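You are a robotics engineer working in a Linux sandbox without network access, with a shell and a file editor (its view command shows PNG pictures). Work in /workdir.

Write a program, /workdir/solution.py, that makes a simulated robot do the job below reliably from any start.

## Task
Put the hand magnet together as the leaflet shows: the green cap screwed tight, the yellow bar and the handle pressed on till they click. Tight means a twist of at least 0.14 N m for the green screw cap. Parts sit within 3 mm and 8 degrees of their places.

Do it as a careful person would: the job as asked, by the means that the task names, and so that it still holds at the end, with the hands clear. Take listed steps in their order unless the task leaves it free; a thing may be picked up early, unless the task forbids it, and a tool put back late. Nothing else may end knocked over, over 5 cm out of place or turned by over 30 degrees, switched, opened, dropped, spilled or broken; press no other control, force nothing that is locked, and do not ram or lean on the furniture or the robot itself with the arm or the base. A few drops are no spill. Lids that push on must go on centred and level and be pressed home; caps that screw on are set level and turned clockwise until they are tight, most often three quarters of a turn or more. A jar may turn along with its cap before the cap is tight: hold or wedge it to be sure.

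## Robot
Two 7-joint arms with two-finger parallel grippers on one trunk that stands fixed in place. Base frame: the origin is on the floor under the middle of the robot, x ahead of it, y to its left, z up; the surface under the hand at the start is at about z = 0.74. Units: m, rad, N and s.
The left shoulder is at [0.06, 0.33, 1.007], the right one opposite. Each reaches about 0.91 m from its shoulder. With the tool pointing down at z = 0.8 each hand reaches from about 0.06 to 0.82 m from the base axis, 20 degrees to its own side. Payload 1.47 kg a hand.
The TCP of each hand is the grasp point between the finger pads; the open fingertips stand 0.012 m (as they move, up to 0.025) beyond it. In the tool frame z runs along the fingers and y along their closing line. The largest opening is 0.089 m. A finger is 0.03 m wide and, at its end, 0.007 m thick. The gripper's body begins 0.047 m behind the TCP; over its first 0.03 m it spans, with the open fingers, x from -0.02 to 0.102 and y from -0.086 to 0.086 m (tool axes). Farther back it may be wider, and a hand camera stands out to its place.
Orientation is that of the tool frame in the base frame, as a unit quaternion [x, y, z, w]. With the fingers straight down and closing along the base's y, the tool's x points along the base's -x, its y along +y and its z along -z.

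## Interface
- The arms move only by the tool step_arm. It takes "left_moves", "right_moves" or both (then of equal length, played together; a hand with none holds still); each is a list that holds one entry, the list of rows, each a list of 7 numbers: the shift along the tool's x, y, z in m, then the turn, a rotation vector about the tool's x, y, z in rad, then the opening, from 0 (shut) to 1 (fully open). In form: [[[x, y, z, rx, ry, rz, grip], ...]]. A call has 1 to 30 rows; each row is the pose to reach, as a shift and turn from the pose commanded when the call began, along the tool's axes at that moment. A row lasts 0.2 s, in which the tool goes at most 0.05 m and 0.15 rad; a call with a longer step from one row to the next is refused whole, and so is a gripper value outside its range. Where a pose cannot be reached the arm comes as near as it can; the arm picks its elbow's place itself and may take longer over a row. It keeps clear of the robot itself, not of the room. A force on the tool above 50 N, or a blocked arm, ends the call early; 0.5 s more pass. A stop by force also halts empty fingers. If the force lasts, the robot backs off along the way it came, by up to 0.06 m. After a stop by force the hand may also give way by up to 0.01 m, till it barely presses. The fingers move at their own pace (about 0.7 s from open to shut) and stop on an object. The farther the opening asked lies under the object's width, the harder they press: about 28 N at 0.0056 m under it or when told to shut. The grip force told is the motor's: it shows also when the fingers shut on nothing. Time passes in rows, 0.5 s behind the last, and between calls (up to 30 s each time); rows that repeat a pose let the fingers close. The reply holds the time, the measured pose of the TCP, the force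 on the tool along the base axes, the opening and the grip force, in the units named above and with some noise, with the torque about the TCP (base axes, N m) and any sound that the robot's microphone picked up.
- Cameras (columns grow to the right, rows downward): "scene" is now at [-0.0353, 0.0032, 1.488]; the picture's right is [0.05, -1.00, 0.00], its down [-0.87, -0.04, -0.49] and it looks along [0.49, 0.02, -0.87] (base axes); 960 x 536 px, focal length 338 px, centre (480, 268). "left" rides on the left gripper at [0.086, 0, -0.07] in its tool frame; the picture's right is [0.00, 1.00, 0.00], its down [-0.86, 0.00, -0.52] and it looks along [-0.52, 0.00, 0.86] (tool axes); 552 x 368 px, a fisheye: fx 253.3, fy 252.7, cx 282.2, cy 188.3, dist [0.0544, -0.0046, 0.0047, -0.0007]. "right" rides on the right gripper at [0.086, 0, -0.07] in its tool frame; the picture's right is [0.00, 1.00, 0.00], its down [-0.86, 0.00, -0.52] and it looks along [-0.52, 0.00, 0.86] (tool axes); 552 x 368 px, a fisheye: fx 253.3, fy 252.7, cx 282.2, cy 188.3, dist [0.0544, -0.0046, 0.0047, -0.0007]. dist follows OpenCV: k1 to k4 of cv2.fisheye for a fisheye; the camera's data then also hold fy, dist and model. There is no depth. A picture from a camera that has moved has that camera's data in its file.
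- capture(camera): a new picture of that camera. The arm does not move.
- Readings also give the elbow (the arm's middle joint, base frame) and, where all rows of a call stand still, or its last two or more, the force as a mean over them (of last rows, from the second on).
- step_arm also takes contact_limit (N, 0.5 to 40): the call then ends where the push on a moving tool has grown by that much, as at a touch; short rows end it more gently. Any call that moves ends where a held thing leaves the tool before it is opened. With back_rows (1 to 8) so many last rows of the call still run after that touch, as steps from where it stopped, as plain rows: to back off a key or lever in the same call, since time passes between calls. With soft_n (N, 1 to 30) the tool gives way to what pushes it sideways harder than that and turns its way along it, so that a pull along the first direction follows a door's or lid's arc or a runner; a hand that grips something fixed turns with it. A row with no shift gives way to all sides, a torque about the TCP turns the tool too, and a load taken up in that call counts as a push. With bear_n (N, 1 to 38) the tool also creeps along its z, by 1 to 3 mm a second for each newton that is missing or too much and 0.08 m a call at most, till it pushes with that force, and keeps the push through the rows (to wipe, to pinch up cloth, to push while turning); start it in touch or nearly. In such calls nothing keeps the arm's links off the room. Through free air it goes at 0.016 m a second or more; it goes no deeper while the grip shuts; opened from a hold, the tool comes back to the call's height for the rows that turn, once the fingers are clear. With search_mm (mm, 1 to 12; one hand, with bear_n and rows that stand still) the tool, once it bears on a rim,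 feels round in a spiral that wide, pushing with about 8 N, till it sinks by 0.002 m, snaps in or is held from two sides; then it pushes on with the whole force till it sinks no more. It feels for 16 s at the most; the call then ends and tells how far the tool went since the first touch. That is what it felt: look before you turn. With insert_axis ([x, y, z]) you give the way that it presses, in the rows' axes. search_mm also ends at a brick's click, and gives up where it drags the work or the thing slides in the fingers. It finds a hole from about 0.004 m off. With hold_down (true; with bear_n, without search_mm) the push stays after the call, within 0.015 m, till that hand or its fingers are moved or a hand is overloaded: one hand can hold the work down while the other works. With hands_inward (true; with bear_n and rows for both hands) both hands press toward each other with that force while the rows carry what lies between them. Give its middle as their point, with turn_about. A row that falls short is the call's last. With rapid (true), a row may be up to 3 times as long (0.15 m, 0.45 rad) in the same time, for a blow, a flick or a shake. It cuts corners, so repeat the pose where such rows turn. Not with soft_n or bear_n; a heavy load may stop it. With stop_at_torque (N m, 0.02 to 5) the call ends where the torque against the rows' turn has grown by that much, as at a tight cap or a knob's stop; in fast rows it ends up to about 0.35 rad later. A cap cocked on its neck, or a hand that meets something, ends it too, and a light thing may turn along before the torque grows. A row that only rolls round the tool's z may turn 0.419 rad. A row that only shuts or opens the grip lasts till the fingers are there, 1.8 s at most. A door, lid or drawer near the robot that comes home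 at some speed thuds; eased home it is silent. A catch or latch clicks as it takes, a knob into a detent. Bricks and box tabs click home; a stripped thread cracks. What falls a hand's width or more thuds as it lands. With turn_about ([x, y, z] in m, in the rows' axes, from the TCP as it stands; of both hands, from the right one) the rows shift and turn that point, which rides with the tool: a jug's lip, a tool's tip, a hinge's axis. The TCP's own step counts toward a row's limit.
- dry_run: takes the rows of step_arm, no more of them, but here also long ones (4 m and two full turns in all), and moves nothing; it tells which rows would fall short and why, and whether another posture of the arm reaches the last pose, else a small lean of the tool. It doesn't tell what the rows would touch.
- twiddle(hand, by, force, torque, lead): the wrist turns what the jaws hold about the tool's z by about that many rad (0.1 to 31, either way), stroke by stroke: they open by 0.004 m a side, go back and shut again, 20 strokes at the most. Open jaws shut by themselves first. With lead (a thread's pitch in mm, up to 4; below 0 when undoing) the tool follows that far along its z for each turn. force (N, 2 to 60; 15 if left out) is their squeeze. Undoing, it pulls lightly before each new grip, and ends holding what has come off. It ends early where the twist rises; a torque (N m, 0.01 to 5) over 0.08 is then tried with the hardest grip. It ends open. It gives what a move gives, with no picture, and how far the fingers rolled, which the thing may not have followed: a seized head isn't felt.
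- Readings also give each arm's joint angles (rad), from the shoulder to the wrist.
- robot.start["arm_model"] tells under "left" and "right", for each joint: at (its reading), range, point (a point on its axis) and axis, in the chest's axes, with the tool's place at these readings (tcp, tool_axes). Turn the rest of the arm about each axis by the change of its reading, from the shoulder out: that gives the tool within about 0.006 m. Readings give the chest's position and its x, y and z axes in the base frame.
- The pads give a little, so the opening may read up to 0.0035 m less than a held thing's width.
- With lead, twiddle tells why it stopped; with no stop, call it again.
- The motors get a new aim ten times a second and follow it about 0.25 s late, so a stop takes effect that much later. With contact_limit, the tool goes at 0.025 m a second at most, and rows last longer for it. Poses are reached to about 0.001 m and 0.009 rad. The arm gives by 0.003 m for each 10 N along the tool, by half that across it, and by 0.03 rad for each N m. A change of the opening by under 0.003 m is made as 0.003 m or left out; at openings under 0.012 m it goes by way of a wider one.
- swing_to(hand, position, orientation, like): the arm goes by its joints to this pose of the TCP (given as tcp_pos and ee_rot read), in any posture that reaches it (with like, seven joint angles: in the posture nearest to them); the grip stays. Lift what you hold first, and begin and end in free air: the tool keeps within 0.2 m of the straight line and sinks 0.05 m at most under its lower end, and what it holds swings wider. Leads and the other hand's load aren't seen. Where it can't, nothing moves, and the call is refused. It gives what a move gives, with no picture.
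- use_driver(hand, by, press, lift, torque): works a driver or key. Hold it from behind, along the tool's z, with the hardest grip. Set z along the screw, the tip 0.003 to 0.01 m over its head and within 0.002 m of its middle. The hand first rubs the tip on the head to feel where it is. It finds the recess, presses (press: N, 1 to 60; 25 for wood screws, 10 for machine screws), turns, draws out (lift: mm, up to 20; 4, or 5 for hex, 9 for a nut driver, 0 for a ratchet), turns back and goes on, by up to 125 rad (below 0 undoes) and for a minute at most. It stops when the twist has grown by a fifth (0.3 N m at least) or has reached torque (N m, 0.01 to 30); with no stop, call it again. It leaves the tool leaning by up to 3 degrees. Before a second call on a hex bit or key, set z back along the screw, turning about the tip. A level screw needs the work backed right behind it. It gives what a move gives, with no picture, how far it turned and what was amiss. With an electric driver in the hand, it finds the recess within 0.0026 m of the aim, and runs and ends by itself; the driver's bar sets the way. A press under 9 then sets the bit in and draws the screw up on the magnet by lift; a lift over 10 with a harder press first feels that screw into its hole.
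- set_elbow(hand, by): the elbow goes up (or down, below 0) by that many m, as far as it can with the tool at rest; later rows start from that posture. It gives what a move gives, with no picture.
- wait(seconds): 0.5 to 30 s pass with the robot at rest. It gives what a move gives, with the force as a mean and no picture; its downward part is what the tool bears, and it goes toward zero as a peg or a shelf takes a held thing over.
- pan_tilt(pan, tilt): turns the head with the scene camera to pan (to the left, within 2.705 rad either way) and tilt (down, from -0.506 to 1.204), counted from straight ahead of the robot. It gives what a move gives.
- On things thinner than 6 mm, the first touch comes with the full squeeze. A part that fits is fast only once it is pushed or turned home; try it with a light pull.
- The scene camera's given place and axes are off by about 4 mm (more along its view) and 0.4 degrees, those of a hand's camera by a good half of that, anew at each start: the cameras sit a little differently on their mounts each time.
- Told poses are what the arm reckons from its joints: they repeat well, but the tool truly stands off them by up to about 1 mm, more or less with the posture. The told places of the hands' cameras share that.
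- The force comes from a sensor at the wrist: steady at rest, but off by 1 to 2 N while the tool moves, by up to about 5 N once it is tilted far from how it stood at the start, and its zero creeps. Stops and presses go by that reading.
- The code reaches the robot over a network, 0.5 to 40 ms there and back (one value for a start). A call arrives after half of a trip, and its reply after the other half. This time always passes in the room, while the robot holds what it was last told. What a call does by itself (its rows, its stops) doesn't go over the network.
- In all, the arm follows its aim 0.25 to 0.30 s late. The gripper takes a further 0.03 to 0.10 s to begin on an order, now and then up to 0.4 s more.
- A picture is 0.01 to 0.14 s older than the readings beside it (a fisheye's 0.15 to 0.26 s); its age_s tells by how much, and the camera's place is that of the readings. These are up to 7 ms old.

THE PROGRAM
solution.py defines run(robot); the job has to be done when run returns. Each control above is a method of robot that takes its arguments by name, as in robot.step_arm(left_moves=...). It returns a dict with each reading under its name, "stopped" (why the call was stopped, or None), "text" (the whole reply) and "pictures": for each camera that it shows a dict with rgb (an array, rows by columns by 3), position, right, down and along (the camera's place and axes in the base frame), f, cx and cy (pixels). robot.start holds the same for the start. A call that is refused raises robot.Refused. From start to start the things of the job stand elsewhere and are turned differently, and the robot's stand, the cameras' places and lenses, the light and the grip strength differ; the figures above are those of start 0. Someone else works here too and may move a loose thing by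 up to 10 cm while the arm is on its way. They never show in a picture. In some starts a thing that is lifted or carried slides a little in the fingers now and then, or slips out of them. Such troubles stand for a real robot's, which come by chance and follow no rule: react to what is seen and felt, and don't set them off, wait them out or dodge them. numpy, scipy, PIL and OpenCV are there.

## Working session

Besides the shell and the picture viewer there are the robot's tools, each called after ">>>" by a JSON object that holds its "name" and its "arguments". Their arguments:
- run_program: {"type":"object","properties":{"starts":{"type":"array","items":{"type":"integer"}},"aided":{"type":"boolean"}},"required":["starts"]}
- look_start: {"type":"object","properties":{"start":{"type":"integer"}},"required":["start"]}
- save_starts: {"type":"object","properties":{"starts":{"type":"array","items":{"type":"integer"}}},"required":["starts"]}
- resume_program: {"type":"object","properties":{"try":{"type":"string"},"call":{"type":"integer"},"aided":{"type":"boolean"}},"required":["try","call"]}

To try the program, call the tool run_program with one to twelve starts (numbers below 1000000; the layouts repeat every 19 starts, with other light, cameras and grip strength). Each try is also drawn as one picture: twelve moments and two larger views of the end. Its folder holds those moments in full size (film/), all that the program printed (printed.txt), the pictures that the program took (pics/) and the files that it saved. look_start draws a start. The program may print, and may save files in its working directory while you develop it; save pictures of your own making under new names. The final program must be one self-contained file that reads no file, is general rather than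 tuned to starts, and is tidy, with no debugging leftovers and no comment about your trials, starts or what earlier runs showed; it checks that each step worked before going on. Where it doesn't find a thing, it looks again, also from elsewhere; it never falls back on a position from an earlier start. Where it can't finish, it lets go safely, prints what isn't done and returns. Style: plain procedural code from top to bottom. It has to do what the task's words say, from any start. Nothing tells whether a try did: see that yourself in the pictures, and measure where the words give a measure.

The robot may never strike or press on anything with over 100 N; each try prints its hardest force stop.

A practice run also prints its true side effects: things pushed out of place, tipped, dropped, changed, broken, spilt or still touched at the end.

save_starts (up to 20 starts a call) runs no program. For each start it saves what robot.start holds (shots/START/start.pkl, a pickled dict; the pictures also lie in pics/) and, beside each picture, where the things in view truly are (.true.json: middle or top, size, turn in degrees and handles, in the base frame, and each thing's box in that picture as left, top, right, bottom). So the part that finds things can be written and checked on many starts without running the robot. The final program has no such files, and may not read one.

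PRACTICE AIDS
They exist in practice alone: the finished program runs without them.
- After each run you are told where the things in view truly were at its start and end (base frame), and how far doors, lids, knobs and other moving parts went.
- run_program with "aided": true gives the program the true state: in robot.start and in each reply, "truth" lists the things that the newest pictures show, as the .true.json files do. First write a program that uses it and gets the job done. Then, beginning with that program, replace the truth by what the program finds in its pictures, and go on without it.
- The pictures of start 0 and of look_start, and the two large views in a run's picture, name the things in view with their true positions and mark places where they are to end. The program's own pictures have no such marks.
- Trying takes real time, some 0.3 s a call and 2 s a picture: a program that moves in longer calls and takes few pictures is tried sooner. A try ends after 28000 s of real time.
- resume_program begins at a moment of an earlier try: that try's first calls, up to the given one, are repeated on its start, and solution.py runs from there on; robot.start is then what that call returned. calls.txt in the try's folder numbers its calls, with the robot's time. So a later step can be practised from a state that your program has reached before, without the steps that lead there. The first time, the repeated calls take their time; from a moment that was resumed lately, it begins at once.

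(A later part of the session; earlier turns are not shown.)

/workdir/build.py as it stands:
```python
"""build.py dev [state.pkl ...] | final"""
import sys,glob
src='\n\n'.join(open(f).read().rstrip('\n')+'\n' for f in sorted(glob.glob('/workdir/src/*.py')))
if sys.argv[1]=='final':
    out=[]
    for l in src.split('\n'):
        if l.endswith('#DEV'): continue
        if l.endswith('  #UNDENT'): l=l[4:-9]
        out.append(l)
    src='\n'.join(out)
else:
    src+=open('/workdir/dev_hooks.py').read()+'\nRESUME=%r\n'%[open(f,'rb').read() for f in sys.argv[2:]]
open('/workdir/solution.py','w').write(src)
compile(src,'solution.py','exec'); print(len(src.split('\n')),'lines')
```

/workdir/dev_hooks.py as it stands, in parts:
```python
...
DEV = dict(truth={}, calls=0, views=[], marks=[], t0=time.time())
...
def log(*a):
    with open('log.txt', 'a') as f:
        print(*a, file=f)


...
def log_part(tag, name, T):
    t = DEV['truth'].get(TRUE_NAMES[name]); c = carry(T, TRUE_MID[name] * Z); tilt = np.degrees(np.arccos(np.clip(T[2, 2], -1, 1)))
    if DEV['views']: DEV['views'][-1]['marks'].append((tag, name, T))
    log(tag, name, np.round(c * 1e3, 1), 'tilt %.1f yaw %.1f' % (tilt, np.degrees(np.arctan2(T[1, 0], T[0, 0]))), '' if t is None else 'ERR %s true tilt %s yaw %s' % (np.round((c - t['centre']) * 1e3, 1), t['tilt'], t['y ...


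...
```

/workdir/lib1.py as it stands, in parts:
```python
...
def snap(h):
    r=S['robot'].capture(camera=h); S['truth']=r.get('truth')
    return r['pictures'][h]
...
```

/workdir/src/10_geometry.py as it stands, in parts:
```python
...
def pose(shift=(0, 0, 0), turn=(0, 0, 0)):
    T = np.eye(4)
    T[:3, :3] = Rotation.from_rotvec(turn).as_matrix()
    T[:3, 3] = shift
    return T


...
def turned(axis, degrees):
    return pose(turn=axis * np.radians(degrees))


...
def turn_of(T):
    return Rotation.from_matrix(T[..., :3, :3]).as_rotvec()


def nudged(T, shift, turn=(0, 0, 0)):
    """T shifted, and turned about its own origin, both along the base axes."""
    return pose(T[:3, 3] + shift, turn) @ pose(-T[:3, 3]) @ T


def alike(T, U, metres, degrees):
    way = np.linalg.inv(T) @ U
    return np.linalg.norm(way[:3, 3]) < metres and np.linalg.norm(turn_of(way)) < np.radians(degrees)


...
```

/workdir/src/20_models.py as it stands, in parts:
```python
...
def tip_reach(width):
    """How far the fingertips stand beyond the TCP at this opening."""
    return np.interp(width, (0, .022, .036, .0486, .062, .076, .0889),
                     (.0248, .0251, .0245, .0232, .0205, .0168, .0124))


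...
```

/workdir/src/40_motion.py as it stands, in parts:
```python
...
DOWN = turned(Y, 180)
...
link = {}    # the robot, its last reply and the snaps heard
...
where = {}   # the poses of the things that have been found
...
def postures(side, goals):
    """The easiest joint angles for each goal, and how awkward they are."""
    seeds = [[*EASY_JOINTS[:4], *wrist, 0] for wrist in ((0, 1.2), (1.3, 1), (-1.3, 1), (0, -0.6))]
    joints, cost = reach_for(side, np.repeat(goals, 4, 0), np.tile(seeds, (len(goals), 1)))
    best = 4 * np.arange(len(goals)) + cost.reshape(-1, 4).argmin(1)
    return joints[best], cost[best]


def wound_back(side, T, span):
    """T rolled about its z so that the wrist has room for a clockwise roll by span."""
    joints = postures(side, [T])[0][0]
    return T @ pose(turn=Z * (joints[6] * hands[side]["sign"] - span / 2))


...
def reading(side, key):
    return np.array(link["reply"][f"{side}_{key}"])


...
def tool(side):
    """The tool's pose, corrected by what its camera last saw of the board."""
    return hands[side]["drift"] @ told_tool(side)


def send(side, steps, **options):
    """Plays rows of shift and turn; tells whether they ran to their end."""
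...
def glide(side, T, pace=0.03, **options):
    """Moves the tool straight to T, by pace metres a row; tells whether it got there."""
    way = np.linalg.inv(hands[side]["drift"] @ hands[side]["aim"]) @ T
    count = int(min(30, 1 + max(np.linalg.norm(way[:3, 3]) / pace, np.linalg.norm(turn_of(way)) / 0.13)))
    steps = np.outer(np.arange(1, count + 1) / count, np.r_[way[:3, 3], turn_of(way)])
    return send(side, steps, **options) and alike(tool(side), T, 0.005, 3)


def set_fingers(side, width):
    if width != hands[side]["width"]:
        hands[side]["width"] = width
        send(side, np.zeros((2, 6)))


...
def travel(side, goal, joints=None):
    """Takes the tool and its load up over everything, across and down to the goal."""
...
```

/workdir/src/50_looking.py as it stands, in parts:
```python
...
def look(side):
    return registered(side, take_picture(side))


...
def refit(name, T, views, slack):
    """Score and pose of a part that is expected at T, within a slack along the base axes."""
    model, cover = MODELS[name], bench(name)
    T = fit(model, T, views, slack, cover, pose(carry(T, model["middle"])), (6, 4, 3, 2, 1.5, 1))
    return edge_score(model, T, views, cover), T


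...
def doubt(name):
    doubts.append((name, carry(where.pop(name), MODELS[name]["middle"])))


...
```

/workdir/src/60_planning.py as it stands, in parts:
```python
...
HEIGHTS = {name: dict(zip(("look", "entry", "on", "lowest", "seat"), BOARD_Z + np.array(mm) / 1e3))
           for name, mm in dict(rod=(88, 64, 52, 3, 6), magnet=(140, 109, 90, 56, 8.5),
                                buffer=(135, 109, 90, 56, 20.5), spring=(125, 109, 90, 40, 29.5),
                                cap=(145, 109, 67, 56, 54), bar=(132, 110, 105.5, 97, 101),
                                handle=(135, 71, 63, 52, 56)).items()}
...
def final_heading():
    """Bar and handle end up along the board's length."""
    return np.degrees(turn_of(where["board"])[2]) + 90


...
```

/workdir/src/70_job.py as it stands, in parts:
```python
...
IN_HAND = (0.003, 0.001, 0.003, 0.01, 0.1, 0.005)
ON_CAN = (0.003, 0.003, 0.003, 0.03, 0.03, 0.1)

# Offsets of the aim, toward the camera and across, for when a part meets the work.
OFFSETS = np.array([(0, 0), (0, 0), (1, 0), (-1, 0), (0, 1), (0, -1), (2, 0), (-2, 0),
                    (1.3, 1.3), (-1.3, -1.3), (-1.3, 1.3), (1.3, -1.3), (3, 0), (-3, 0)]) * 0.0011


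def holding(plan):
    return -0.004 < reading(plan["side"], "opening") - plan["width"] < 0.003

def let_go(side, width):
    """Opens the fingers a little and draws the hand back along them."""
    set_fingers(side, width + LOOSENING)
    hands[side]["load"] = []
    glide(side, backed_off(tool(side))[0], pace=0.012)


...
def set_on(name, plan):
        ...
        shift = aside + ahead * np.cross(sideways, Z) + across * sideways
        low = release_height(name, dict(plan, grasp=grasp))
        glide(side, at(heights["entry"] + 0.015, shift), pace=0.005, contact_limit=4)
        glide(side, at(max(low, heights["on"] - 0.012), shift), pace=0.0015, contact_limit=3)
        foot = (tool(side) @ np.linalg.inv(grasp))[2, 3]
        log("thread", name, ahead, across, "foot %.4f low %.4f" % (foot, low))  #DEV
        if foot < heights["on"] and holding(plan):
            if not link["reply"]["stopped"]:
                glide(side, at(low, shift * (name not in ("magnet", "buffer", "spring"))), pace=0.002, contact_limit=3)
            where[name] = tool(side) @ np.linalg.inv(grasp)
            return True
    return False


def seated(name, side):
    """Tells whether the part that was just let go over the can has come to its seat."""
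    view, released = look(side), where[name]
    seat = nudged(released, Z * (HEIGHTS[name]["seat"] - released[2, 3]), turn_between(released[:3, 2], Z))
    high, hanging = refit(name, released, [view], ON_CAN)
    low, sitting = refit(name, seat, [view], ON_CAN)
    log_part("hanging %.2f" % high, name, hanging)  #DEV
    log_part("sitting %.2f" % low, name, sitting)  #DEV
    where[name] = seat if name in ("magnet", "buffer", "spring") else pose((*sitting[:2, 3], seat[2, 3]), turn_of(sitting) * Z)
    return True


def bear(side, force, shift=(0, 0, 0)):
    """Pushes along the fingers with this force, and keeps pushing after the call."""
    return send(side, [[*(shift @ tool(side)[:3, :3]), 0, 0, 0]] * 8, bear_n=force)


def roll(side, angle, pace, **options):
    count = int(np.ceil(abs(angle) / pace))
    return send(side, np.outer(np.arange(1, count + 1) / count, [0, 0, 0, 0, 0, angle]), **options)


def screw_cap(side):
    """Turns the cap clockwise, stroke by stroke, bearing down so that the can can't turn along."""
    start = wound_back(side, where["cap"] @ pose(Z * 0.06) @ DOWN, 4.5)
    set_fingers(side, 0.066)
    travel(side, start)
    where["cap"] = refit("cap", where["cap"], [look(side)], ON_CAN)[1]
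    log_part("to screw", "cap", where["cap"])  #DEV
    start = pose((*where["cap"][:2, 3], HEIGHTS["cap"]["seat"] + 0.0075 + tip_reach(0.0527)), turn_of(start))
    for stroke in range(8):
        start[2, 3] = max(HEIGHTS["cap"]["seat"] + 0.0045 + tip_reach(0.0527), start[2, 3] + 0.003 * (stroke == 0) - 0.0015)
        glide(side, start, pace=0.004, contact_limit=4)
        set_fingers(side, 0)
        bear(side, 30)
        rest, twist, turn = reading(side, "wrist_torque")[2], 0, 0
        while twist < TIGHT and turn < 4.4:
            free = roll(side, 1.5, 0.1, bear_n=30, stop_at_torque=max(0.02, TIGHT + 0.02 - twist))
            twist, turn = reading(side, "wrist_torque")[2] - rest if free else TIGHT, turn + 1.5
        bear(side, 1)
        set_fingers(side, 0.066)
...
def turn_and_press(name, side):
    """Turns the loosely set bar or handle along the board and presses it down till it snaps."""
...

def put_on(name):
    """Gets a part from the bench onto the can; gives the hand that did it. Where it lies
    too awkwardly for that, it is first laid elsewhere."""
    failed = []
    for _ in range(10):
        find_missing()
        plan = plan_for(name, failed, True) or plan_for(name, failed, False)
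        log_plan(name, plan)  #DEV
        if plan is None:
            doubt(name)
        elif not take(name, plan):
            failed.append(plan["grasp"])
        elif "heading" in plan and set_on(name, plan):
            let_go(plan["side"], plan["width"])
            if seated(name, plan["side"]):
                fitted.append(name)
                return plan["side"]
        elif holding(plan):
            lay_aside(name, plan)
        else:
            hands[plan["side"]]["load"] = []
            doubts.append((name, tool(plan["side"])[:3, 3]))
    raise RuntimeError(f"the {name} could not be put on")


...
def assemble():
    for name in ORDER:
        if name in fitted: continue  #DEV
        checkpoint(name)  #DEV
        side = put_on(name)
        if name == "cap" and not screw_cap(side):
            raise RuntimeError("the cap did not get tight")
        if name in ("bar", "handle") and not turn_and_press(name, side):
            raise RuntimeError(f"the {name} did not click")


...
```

View /workdir/v.png

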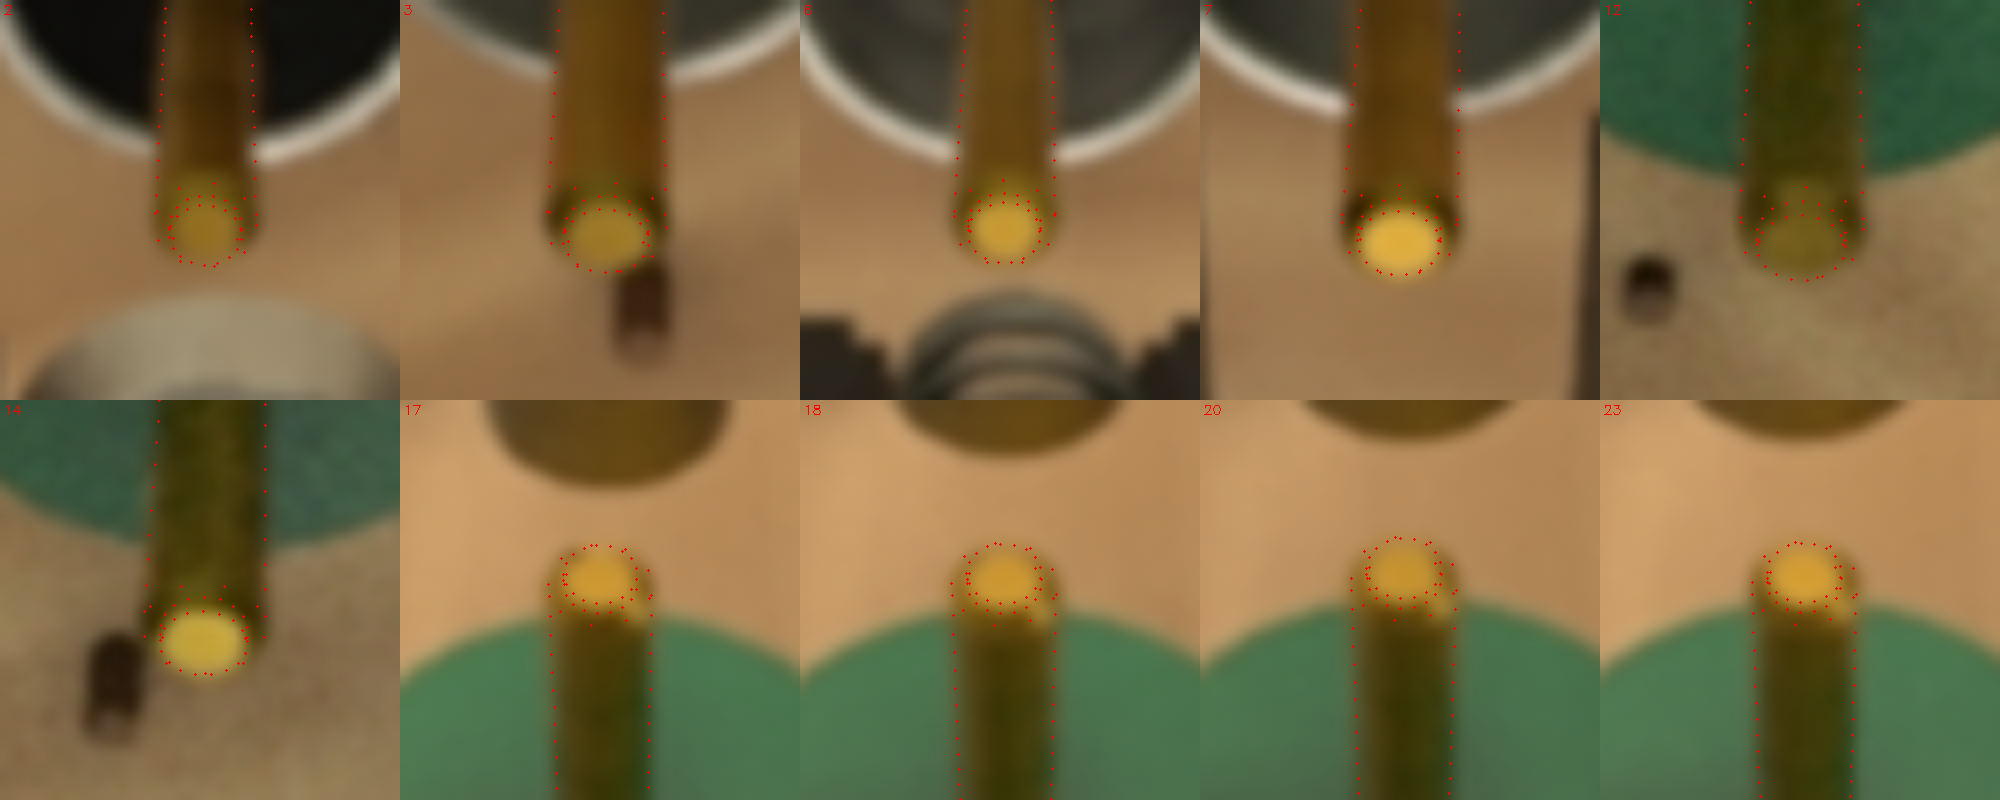

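```bash
cd /workdir; export OMP_NUM_THREADS=1; python - <<'E'
p='src/60_planning.py'; s=open(p).read()
s=s.replace("""dict(rod=(88, 64, 52, 3, 6), magnet=(140, 109, 90, 56, 8.5),
                                buffer=(135, 109, 90, 56, 20.5), spring=(125, 109, 90, 40, 29.5),
                                cap=(145, 109, 67, 56, 54), bar=(132, 110, 105.5, 97, 101),""",
"""dict(rod=(88, 64, 52, 3, 6), magnet=(150, 110, 90, 56, 8.5),
                                buffer=(142, 110, 90, 56, 20.5), spring=(132, 110, 90, 40, 29.5),
                                cap=(178, 110, 67, 56, 54), bar=(132, 110, 105.5, 97, 101),""")
open(p,'w').write(s)

p='src/70_job.py'; s=open(p).read()
a=s.index('def seated('); b=s.index('def put_on(')
s=s[:a]+'''def seated(name, side):
    """Tells whether the part that was just let go over the can has come to its seat."""
    view, released = look(side), where[name]
    seat = pose((*released[:2, 3], HEIGHTS[name]["seat"]), turn_of(released) * Z)
    score, T = refit(name, released, [view], ON_CAN)
    log_part("hanging %.2f" % score, name, T)  #DEV
    if name in INNER and score > 0.55 and T[2, 3] > seat[2, 3] + 0.015 and alike(T, released, 0.008, 20):
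        where[name] = T
        return False
    score, T = refit(name, seat, [view], ON_CAN)
    log_part("sitting %.2f" % score, name, T)  #DEV
    if name in ("magnet", "buffer") or score > 0.3 and alike(T, seat, 0.011, 20):
        where[name] = seat if name in INNER else pose((*T[:2, 3], seat[2, 3]), turn_of(T) * Z)
        return True
    doubt(name)
    return False


def bear(side, force, shift=(0, 0, 0)):
    """Pushes along the fingers with this force, and keeps pushing after the call."""
    return send(side, [[*(shift @ tool(side)[:3, :3]), 0, 0, 0]] * 8, bear_n=force)


def roll(side, angle, pace, **options):
    count = int(np.ceil(abs(angle) / pace))
    return send(side, np.outer(np.arange(1, count + 1) / count, [0, 0, 0, 0, 0, angle]), **options)


def over_cap(side):
    """Looks at the cap from above; gives its pose and the tool's pose for a stroke on it."""
    above = wound_back(side, where["cap"] @ pose(Z * 0.06) @ DOWN, 4.5)
    set_fingers(side, CAP_WIDTH + 0.014)
    travel(side, above)
    score, cap = refit("cap", where["cap"], [look(side)], ON_CAN)
    log_part("over %.2f" % score, "cap", cap)  #DEV
    where["cap"] = pose((*cap[:2, 3], HEIGHTS["cap"]["seat"]))
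    return cap, pose(cap[:3, 3] + Z * (0.0045 + tip_reach(CAP_WIDTH)), turn_of(above))


def cap_stroke(side, grip):
    """Turns the cap clockwise, bearing down so that the can can't turn along; tells whether it got tight."""
    glide(side, grip, pace=0.004, contact_limit=4)
    set_fingers(side, 0)
    rest, twist, turn = reading(side, "wrist_torque")[2], 0, 0
    bear(side, 30)
    while twist < TIGHT and turn < 4.4:
        left = TIGHT + 0.05 - (reading(side, "wrist_torque")[2] - rest)
        free = roll(side, 1.5, 0.1, bear_n=30, stop_at_torque=float(max(0.02, left)))
        twist, turn = reading(side, "wrist_torque")[2] - rest if free else TIGHT, turn + 1.5
    bear(side, 1)
    set_fingers(side, CAP_WIDTH + 0.014)
    return twist >= TIGHT


def screw_cap(side):
    """Screws the cap down; tells whether it is tight, level and at its seat."""
    cap, grip = over_cap(side)
    for _ in range(8):
        if not cap_stroke(side, grip):
            roll(side, -4.5, 0.4)
            grip[2, 3] = max(grip[2, 3] - 0.0014, HEIGHTS["cap"]["seat"] + 0.0045 + tip_reach(CAP_WIDTH))
            continue
        cap, grip = over_cap(side)
        if cap[2, 3] < HEIGHTS["cap"]["seat"] + 0.002 and cap[2, 2] > np.cos(np.radians(4)):
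            return True
    return False


def turn_straight(name, side):
    """Turns the loosely set bar or handle along the board; tells whether it stands so."""
    top, width, depth = TOPS[name]
    for _ in range(4):
        heading = np.degrees(np.arctan2(where[name][1, 0], where[name][0, 0]))
        wrong = (final_heading() - heading + 90) % 180 - 90
        log("heading", name, wrong)  #DEV
        if abs(wrong) < 2.5:
            return True
        grips = np.array([where[name] @ pose(Z * (top - depth + tip_reach(width))) @ turned(Z, flip) @ DOWN
                          for flip in (0, 180)])
        grip = grips[abs(postures(side, grips @ turned(Z, -wrong / 2))[0][:, 6]).argmin()]
        set_fingers(side, width + 0.02)
        travel(side, nudged(grip, 0.03 * Z))
        seen = refit(name, where[name], [look(side)], SET_ON)[1]
        log_part("to turn", name, seen)  #DEV
        turn = np.degrees(turn_of(seen @ np.linalg.inv(where[name]))[2])
        grip = nudged(grip, (seen - where[name])[:3, 3] * (X + Y)) @ turned(Z, -turn)
        glide(side, grip, pace=0.003, contact_limit=3)
        set_fingers(side, width - 0.002)
        glide(side, grip @ turned(Z, turn - wrong))
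        let_go(side, width + 0.012)
        seen = refit(name, nudged(seen, 0, Z * np.radians(wrong - turn)), [look(side)], SET_ON)[1]
        log_part("turned", name, seen)  #DEV
        where[name] = pose((*seen[:2, 3], HEIGHTS[name]["seat"]), turn_of(seen) * Z)
    return False


def press_home(name, side):
    """Presses on the bar or handle with shut fingers, harder and harder; tells whether it snapped."""
    set_fingers(side, 0)
    presses = np.array([where[name] @ pose(Z * (TOPS[name][0] + tip_reach(0))) @ turned(Z, flip) @ DOWN
                        for flip in (0, 180)])
    press = presses[np.argmax(presses[:, :3, 0] @ tool(side)[:3, 0])]
    above = nudged(press, 0.015 * Z)
    if not (alike(tool(side), above, 0.04, 20) and glide(side, above)):
        travel(side, above)
    glide(side, nudged(press, -0.006 * Z), pace=0.0015, contact_limit=2)
    touch, snaps = tool(side)[:3, 3], link["snaps"]
    for force in (10, 17, 24, 31, 38, 38):
        if link["snaps"] == snaps:
            bear(side, force, (touch - tool(side)[:3, 3] + 0.00015 * reading(side, "force")) * (X + Y))
    if link["snaps"] == snaps:
        send(side, np.outer((1, 2, 3, 3, 3), [0, 0, 0.001, 0, 0, 0]))
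    glide(side, nudged(tool(side), 0.055 * Z), pace=0.005)
    return link["snaps"] > snaps


def click_on(name, side):
    """Sets the bar or handle straight and presses it home, looking afresh if it doesn't snap."""
    for _ in range(3):
        if turn_straight(name, side) and press_home(name, side):
            return True
        set_fingers(side, 0.05)
        seen = refit(name, where[name], [look(side)], SET_ON)[1]
        log_part("unsnapped", name, seen)  #DEV
        where[name] = pose((*seen[:2, 3], HEIGHTS[name]["seat"]), turn_of(seen) * Z)
    return False


'''+s[b:]
s=s.replace('''ON_CAN = (0.003, 0.003, 0.003, 0.03, 0.03, 0.1)
''','''ON_CAN = (0.003, 0.003, 0.003, 0.03, 0.03, 0.1)
SET_ON = (0.002, 0.002, 0.0005, 0.01, 0.01, 0.1)
INNER = ("magnet", "buffer", "spring")
CAP_WIDTH = 0.0527
TIGHT = 0.18

# Height of the top over the foot, width there, and how far down the fingers take it to turn it.
TOPS = dict(bar=(0.02, 0.0166, 0.008), handle=(0.114, 0.0174, 0.014))
''')
s=s.replace('shift * (name not in ("magnet", "buffer", "spring"))','shift * (name not in INNER)')
s=s.replace('not turn_and_press(name, side)','not click_on(name, side)')
open(p,'w').write(s)
E
python build.py dev
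```

```text
1358 lines
```

>>> {"name": "run_program", "arguments": {"starts": [19,20,21,22,23,24], "aided": true}}

```text
start 19: the program ran to its end; ended at 504 s after 276 calls; force stops 0; side effects: none; picture: runs/015_start19/film.png
truly, at the start (base frame, m): brass pull rod middle [0.381, -0.059, 0.801], turned 48.0 degrees; ring magnet middle [0.27, 0.191, 0.746], turned -127.0 degrees; buffer ring middle [0.343, 0.323, 0.753], turned -99.0 degrees; return spring middle [0.397, 0.21, 0.765], turned -88.0 degrees; green screw cap middle [0.467, -0.111, 0.757], turned 12.0 degrees; yellow release bar middle [0.313, -0.111, 0.757], turned -170.0 degrees; bow handle middle [0.382, -0.213, 0.764], turned -139.0 degrees; magnet can middle [0.44, 0.08, 0.782], turned -90.0 degrees; magnet work board middle [0.41, 0.08, 0.754], turned -90.0 degrees; hand magnet leaflet middle [0.712, 0.159, 0.873], turned -100.0 degrees; bright steel tab middle [0.575, -0.381, 0.764], turned -90.0 degrees; black plastic sleeve middle [0.575, -0.417, 0.761], turned -90.0 degrees; black plastic sleeve middle [0.625, -0.399, 0.761], turned -90.0 degrees; rusty reject tab middle [0.575, -0.453, 0.764], turned -90.0 degrees; bright steel tab middle [0.625, -0.435, 0.764], turned -90.0 degrees
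truly, at the end (base frame, m): brass pull rod middle [0.44, 0.08, 0.807], turned 66.0 degrees; ring magnet middle [0.44, 0.081, 0.764], turned -91.0 degrees; buffer ring middle [0.343, 0.323, 0.753], turned -99.0 degrees; return spring middle [0.397, 0.21, 0.765], turned -88.0 degrees; green screw cap middle [0.467, -0.111, 0.757], turned 12.0 degrees; yellow release bar middle [0.313, -0.111, 0.757], turned -170.0 degrees; bow handle middle [0.382, -0.213, 0.764], turned -139.0 degrees; bright steel tab middle [0.575, -0.489, 0.764], turned -90.0 degrees; rusty reject tab middle [0.575, -0.453, 0.764], turned -90.0 degrees
Not done: the magnet is nowhere to be seen

start 20: the program ran to its end; ended at 603 s after 332 calls; force stops 0; side effects: none; picture: runs/015_start20/film.png
truly, at the start (base frame, m): brass pull rod middle [0.253, 0.193, 0.745], turned -144.0 degrees; ring magnet middle [0.41, 0.321, 0.755], turned 16.0 degrees; buffer ring middle [0.506, 0.304, 0.753], turned -158.0 degrees; return spring middle [0.477, 0.186, 0.765], turned -144.0 degrees; green screw cap middle [0.336, 0.024, 0.756], turned 44.0 degrees; yellow release bar middle [0.361, -0.126, 0.757], turned -109.0 degrees; bow handle middle [0.501, -0.076, 0.769], turned -171.0 degrees; magnet can middle [0.49, 0.08, 0.782], turned -90.0 degrees; magnet work board middle [0.46, 0.08, 0.754], turned -90.0 degrees; hand magnet leaflet middle [0.768, -0.006, 0.873], turned -102.0 degrees
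truly, at the end (base frame, m): brass pull rod middle [0.491, 0.081, 0.807], turned -85.0 degrees; ring magnet middle [0.491, 0.081, 0.764], turned -3.0 degrees; buffer ring middle [0.506, 0.304, 0.753], turned -158.0 degrees; return spring middle [0.477, 0.186, 0.765], turned -144.0 degrees; green screw cap middle [0.336, 0.024, 0.756], turned 44.0 degrees; yellow release bar middle [0.361, -0.126, 0.757], turned -109.0 degrees; bow handle middle [0.501, -0.076, 0.769], turned -171.0 degrees
Not done: the magnet is nowhere to be seen

start 21: the program ran to its end; ended at 499 s after 272 calls; force stops 0; side effects: none; picture: runs/015_start21/film.png
truly, at the start (base frame, m): brass pull rod middle [0.375, 0.147, 0.801], turned -105.0 degrees; ring magnet middle [0.401, 0.32, 0.755], turned 69.0 degrees; buffer ring middle [0.25, 0.041, 0.744], turned -24.0 degrees; return spring middle [0.456, 0.024, 0.765], turned -22.0 degrees; green screw cap middle [0.463, -0.126, 0.757], turned -75.0 degrees; yellow release bar middle [0.312, 0.213, 0.757], turned 60.0 degrees; bow handle middle [0.366, -0.05, 0.769], turned 107.0 degrees; magnet can middle [0.44, 0.08, 0.782], turned -90.0 degrees; magnet work board middle [0.41, 0.08, 0.754], turned -90.0 degrees; bright steel tab middle [0.575, -0.381, 0.764], turned -90.0 degrees; hand magnet leaflet middle [0.724, 0.058, 0.873], turned -77.0 degrees; black plastic sleeve middle [0.575, -0.417, 0.761], turned -90.0 degrees; black plastic sleeve middle [0.625, -0.399, 0.761], turned -90.0 degrees; rusty reject tab middle [0.575, -0.453, 0.764], turned -90.0 degrees; bright steel tab middle [0.625, -0.435, 0.764], turned -90.0 degrees; bright steel tab middle [0.575, -0.489, 0.764], turned -90.0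 degrees
truly, at the end (base frame, m): brass pull rod middle [0.44, 0.08, 0.807], turned -101.0 degrees; ring magnet middle [0.44, 0.08, 0.764], turned 108.0 degrees; buffer ring middle [0.25, 0.041, 0.744], turned -24.0 degrees; return spring middle [0.456, 0.024, 0.765], turned -22.0 degrees; green screw cap middle [0.463, -0.126, 0.757], turned -75.0 degrees; yellow release bar middle [0.312, 0.213, 0.757], turned 60.0 degrees; bow handle middle [0.366, -0.05, 0.769], turned 107.0 degrees; bright steel tab middle [0.575, -0.489, 0.764], turned -90.0 degrees
Not done: the magnet is nowhere to be seen

start 22: the program ran to its end; ended at 496 s after 273 calls; force stops 0; side effects: none; picture: runs/015_start22/film.png
truly, at the start (base frame, m): brass pull rod middle [0.369, 0.4, 0.752], turned -171.0 degrees; ring magnet middle [0.467, 0.277, 0.755], turned 70.0 degrees; buffer ring middle [0.37, 0.099, 0.753], turned 165.0 degrees; return spring middle [0.467, -0.032, 0.765], turned 142.0 degrees; green screw cap middle [0.332, 0.006, 0.757], turned -106.0 degrees; yellow release bar middle [0.274, -0.09, 0.748], turned 102.0 degrees; bow handle middle [0.45, -0.219, 0.764], turned 10.0 degrees; magnet can middle [0.44, 0.03, 0.782], turned -90.0 degrees; magnet work board middle [0.41, 0.03, 0.754], turned -90.0 degrees; hand magnet leaflet middle [0.686, -0.026, 0.873], turned -98.0 degrees; bright steel tab middle [0.575, -0.431, 0.764], turned -90.0 degrees
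truly, at the end (base frame, m): brass pull rod middle [0.439, 0.03, 0.807], turned 94.0 degrees; ring magnet middle [0.439, 0.031, 0.764], turned 91.0 degrees; buffer ring middle [0.37, 0.099, 0.753], turned 165.0 degrees; return spring middle [0.467, -0.032, 0.765], turned 142.0 degrees; green screw cap middle [0.332, 0.006, 0.757], turned -106.0 degrees; yellow release bar middle [0.274, -0.09, 0.748], turned 102.0 degrees; bow handle middle [0.45, -0.219, 0.764], turned 10.0 degrees; bright steel tab middle [0.575, -0.539, 0.764], turned -90.0 degrees; rusty reject tab middle [0.575, -0.503, 0.764], turned -90.0 degrees; black plastic sleeve middle [0.575, -0.467, 0.761], turned -90.0 degrees
Not done: the magnet is nowhere to be seen

start 23: the program ran to its end; ended at 518 s after 289 calls; force stops 0; side effects: none; picture: runs/015_start23/film.png
truly, at the start (base frame, m): brass pull rod middle [0.464, -0.089, 0.801], turned 161.0 degrees; ring magnet middle [0.386, 0.029, 0.754], turned -62.0 degrees; buffer ring middle [0.355, 0.213, 0.744], turned 175.0 degrees; return spring middle [0.519, -0.059, 0.765], turned 54.0 degrees; green screw cap middle [0.569, -0.176, 0.757], turned -117.0 degrees; yellow release bar middle [0.375, -0.127, 0.748], turned 87.0 degrees; bow handle middle [0.489, 0.14, 0.77], turned 89.0 degrees; magnet can middle [0.54, 0.03, 0.782], turned -90.0 degrees; magnet work board middle [0.51, 0.03, 0.754], turned -90.0 degrees; hand magnet leaflet middle [0.771, 0.106, 0.873], turned -92.0 degrees
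truly, at the end (base frame, m): brass pull rod middle [0.54, 0.03, 0.807], turned -179.0 degrees; ring magnet middle [0.54, 0.03, 0.764], turned 32.0 degrees; buffer ring middle [0.355, 0.213, 0.744], turned 175.0 degrees; return spring middle [0.519, -0.059, 0.765], turned 54.0 degrees; green screw cap middle [0.569, -0.176, 0.757], turned -117.0 degrees; yellow release bar middle [0.375, -0.127, 0.748], turned 87.0 degrees; bow handle middle [0.489, 0.14, 0.77], turned 89.0 degrees
Not done: the magnet is nowhere to be seen

start 24: the program ran to its end; ended at 486 s after 272 calls; force stops 0; side effects: none; picture: runs/015_start24/film.png
truly, at the start (base frame, m): brass pull rod middle [0.422, 0.105, 0.801], turned 38.0 degrees; ring magnet middle [0.419, 0.299, 0.755], turned 132.0 degrees; buffer ring middle [0.248, 0.18, 0.744], turned 143.0 degrees; return spring middle [0.267, -0.121, 0.748], turned 91.0 degrees; green screw cap middle [0.286, 0.059, 0.756], turned 15.0 degrees; yellow release bar middle [0.262, -0.042, 0.748], turned 23.0 degrees; bow handle middle [0.438, -0.141, 0.771], turned -97.0 degrees; magnet can middle [0.44, 0.03, 0.782], turned -90.0 degrees; magnet work board middle [0.41, 0.03, 0.754], turned -90.0 degrees; hand magnet leaflet middle [0.714, -0.011, 0.873], turned -76.0 degrees
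truly, at the end (base frame, m): brass pull rod middle [0.44, 0.03, 0.807], turned 25.0 degrees; ring magnet middle [0.44, 0.03, 0.764], turned 90.0 degrees; buffer ring middle [0.248, 0.18, 0.744], turned 143.0 degrees; return spring middle [0.267, -0.121, 0.748], turned 91.0 degrees; green screw cap middle [0.286, 0.059, 0.756], turned 15.0 degrees; yellow release bar middle [0.262, -0.042, 0.748], turned 23.0 degrees; bow handle middle [0.438, -0.141, 0.771], turned -97.0 degrees; bright steel tab middle [0.575, -0.539, 0.764], turned -90.0 degrees; rusty reject tab middle [0.575, -0.503, 0.764], turned -90.0 degrees; black plastic sleeve middle [0.575, -0.467, 0.761], turned -90.0 degrees
Not done: the magnet is nowhere to be seen
```

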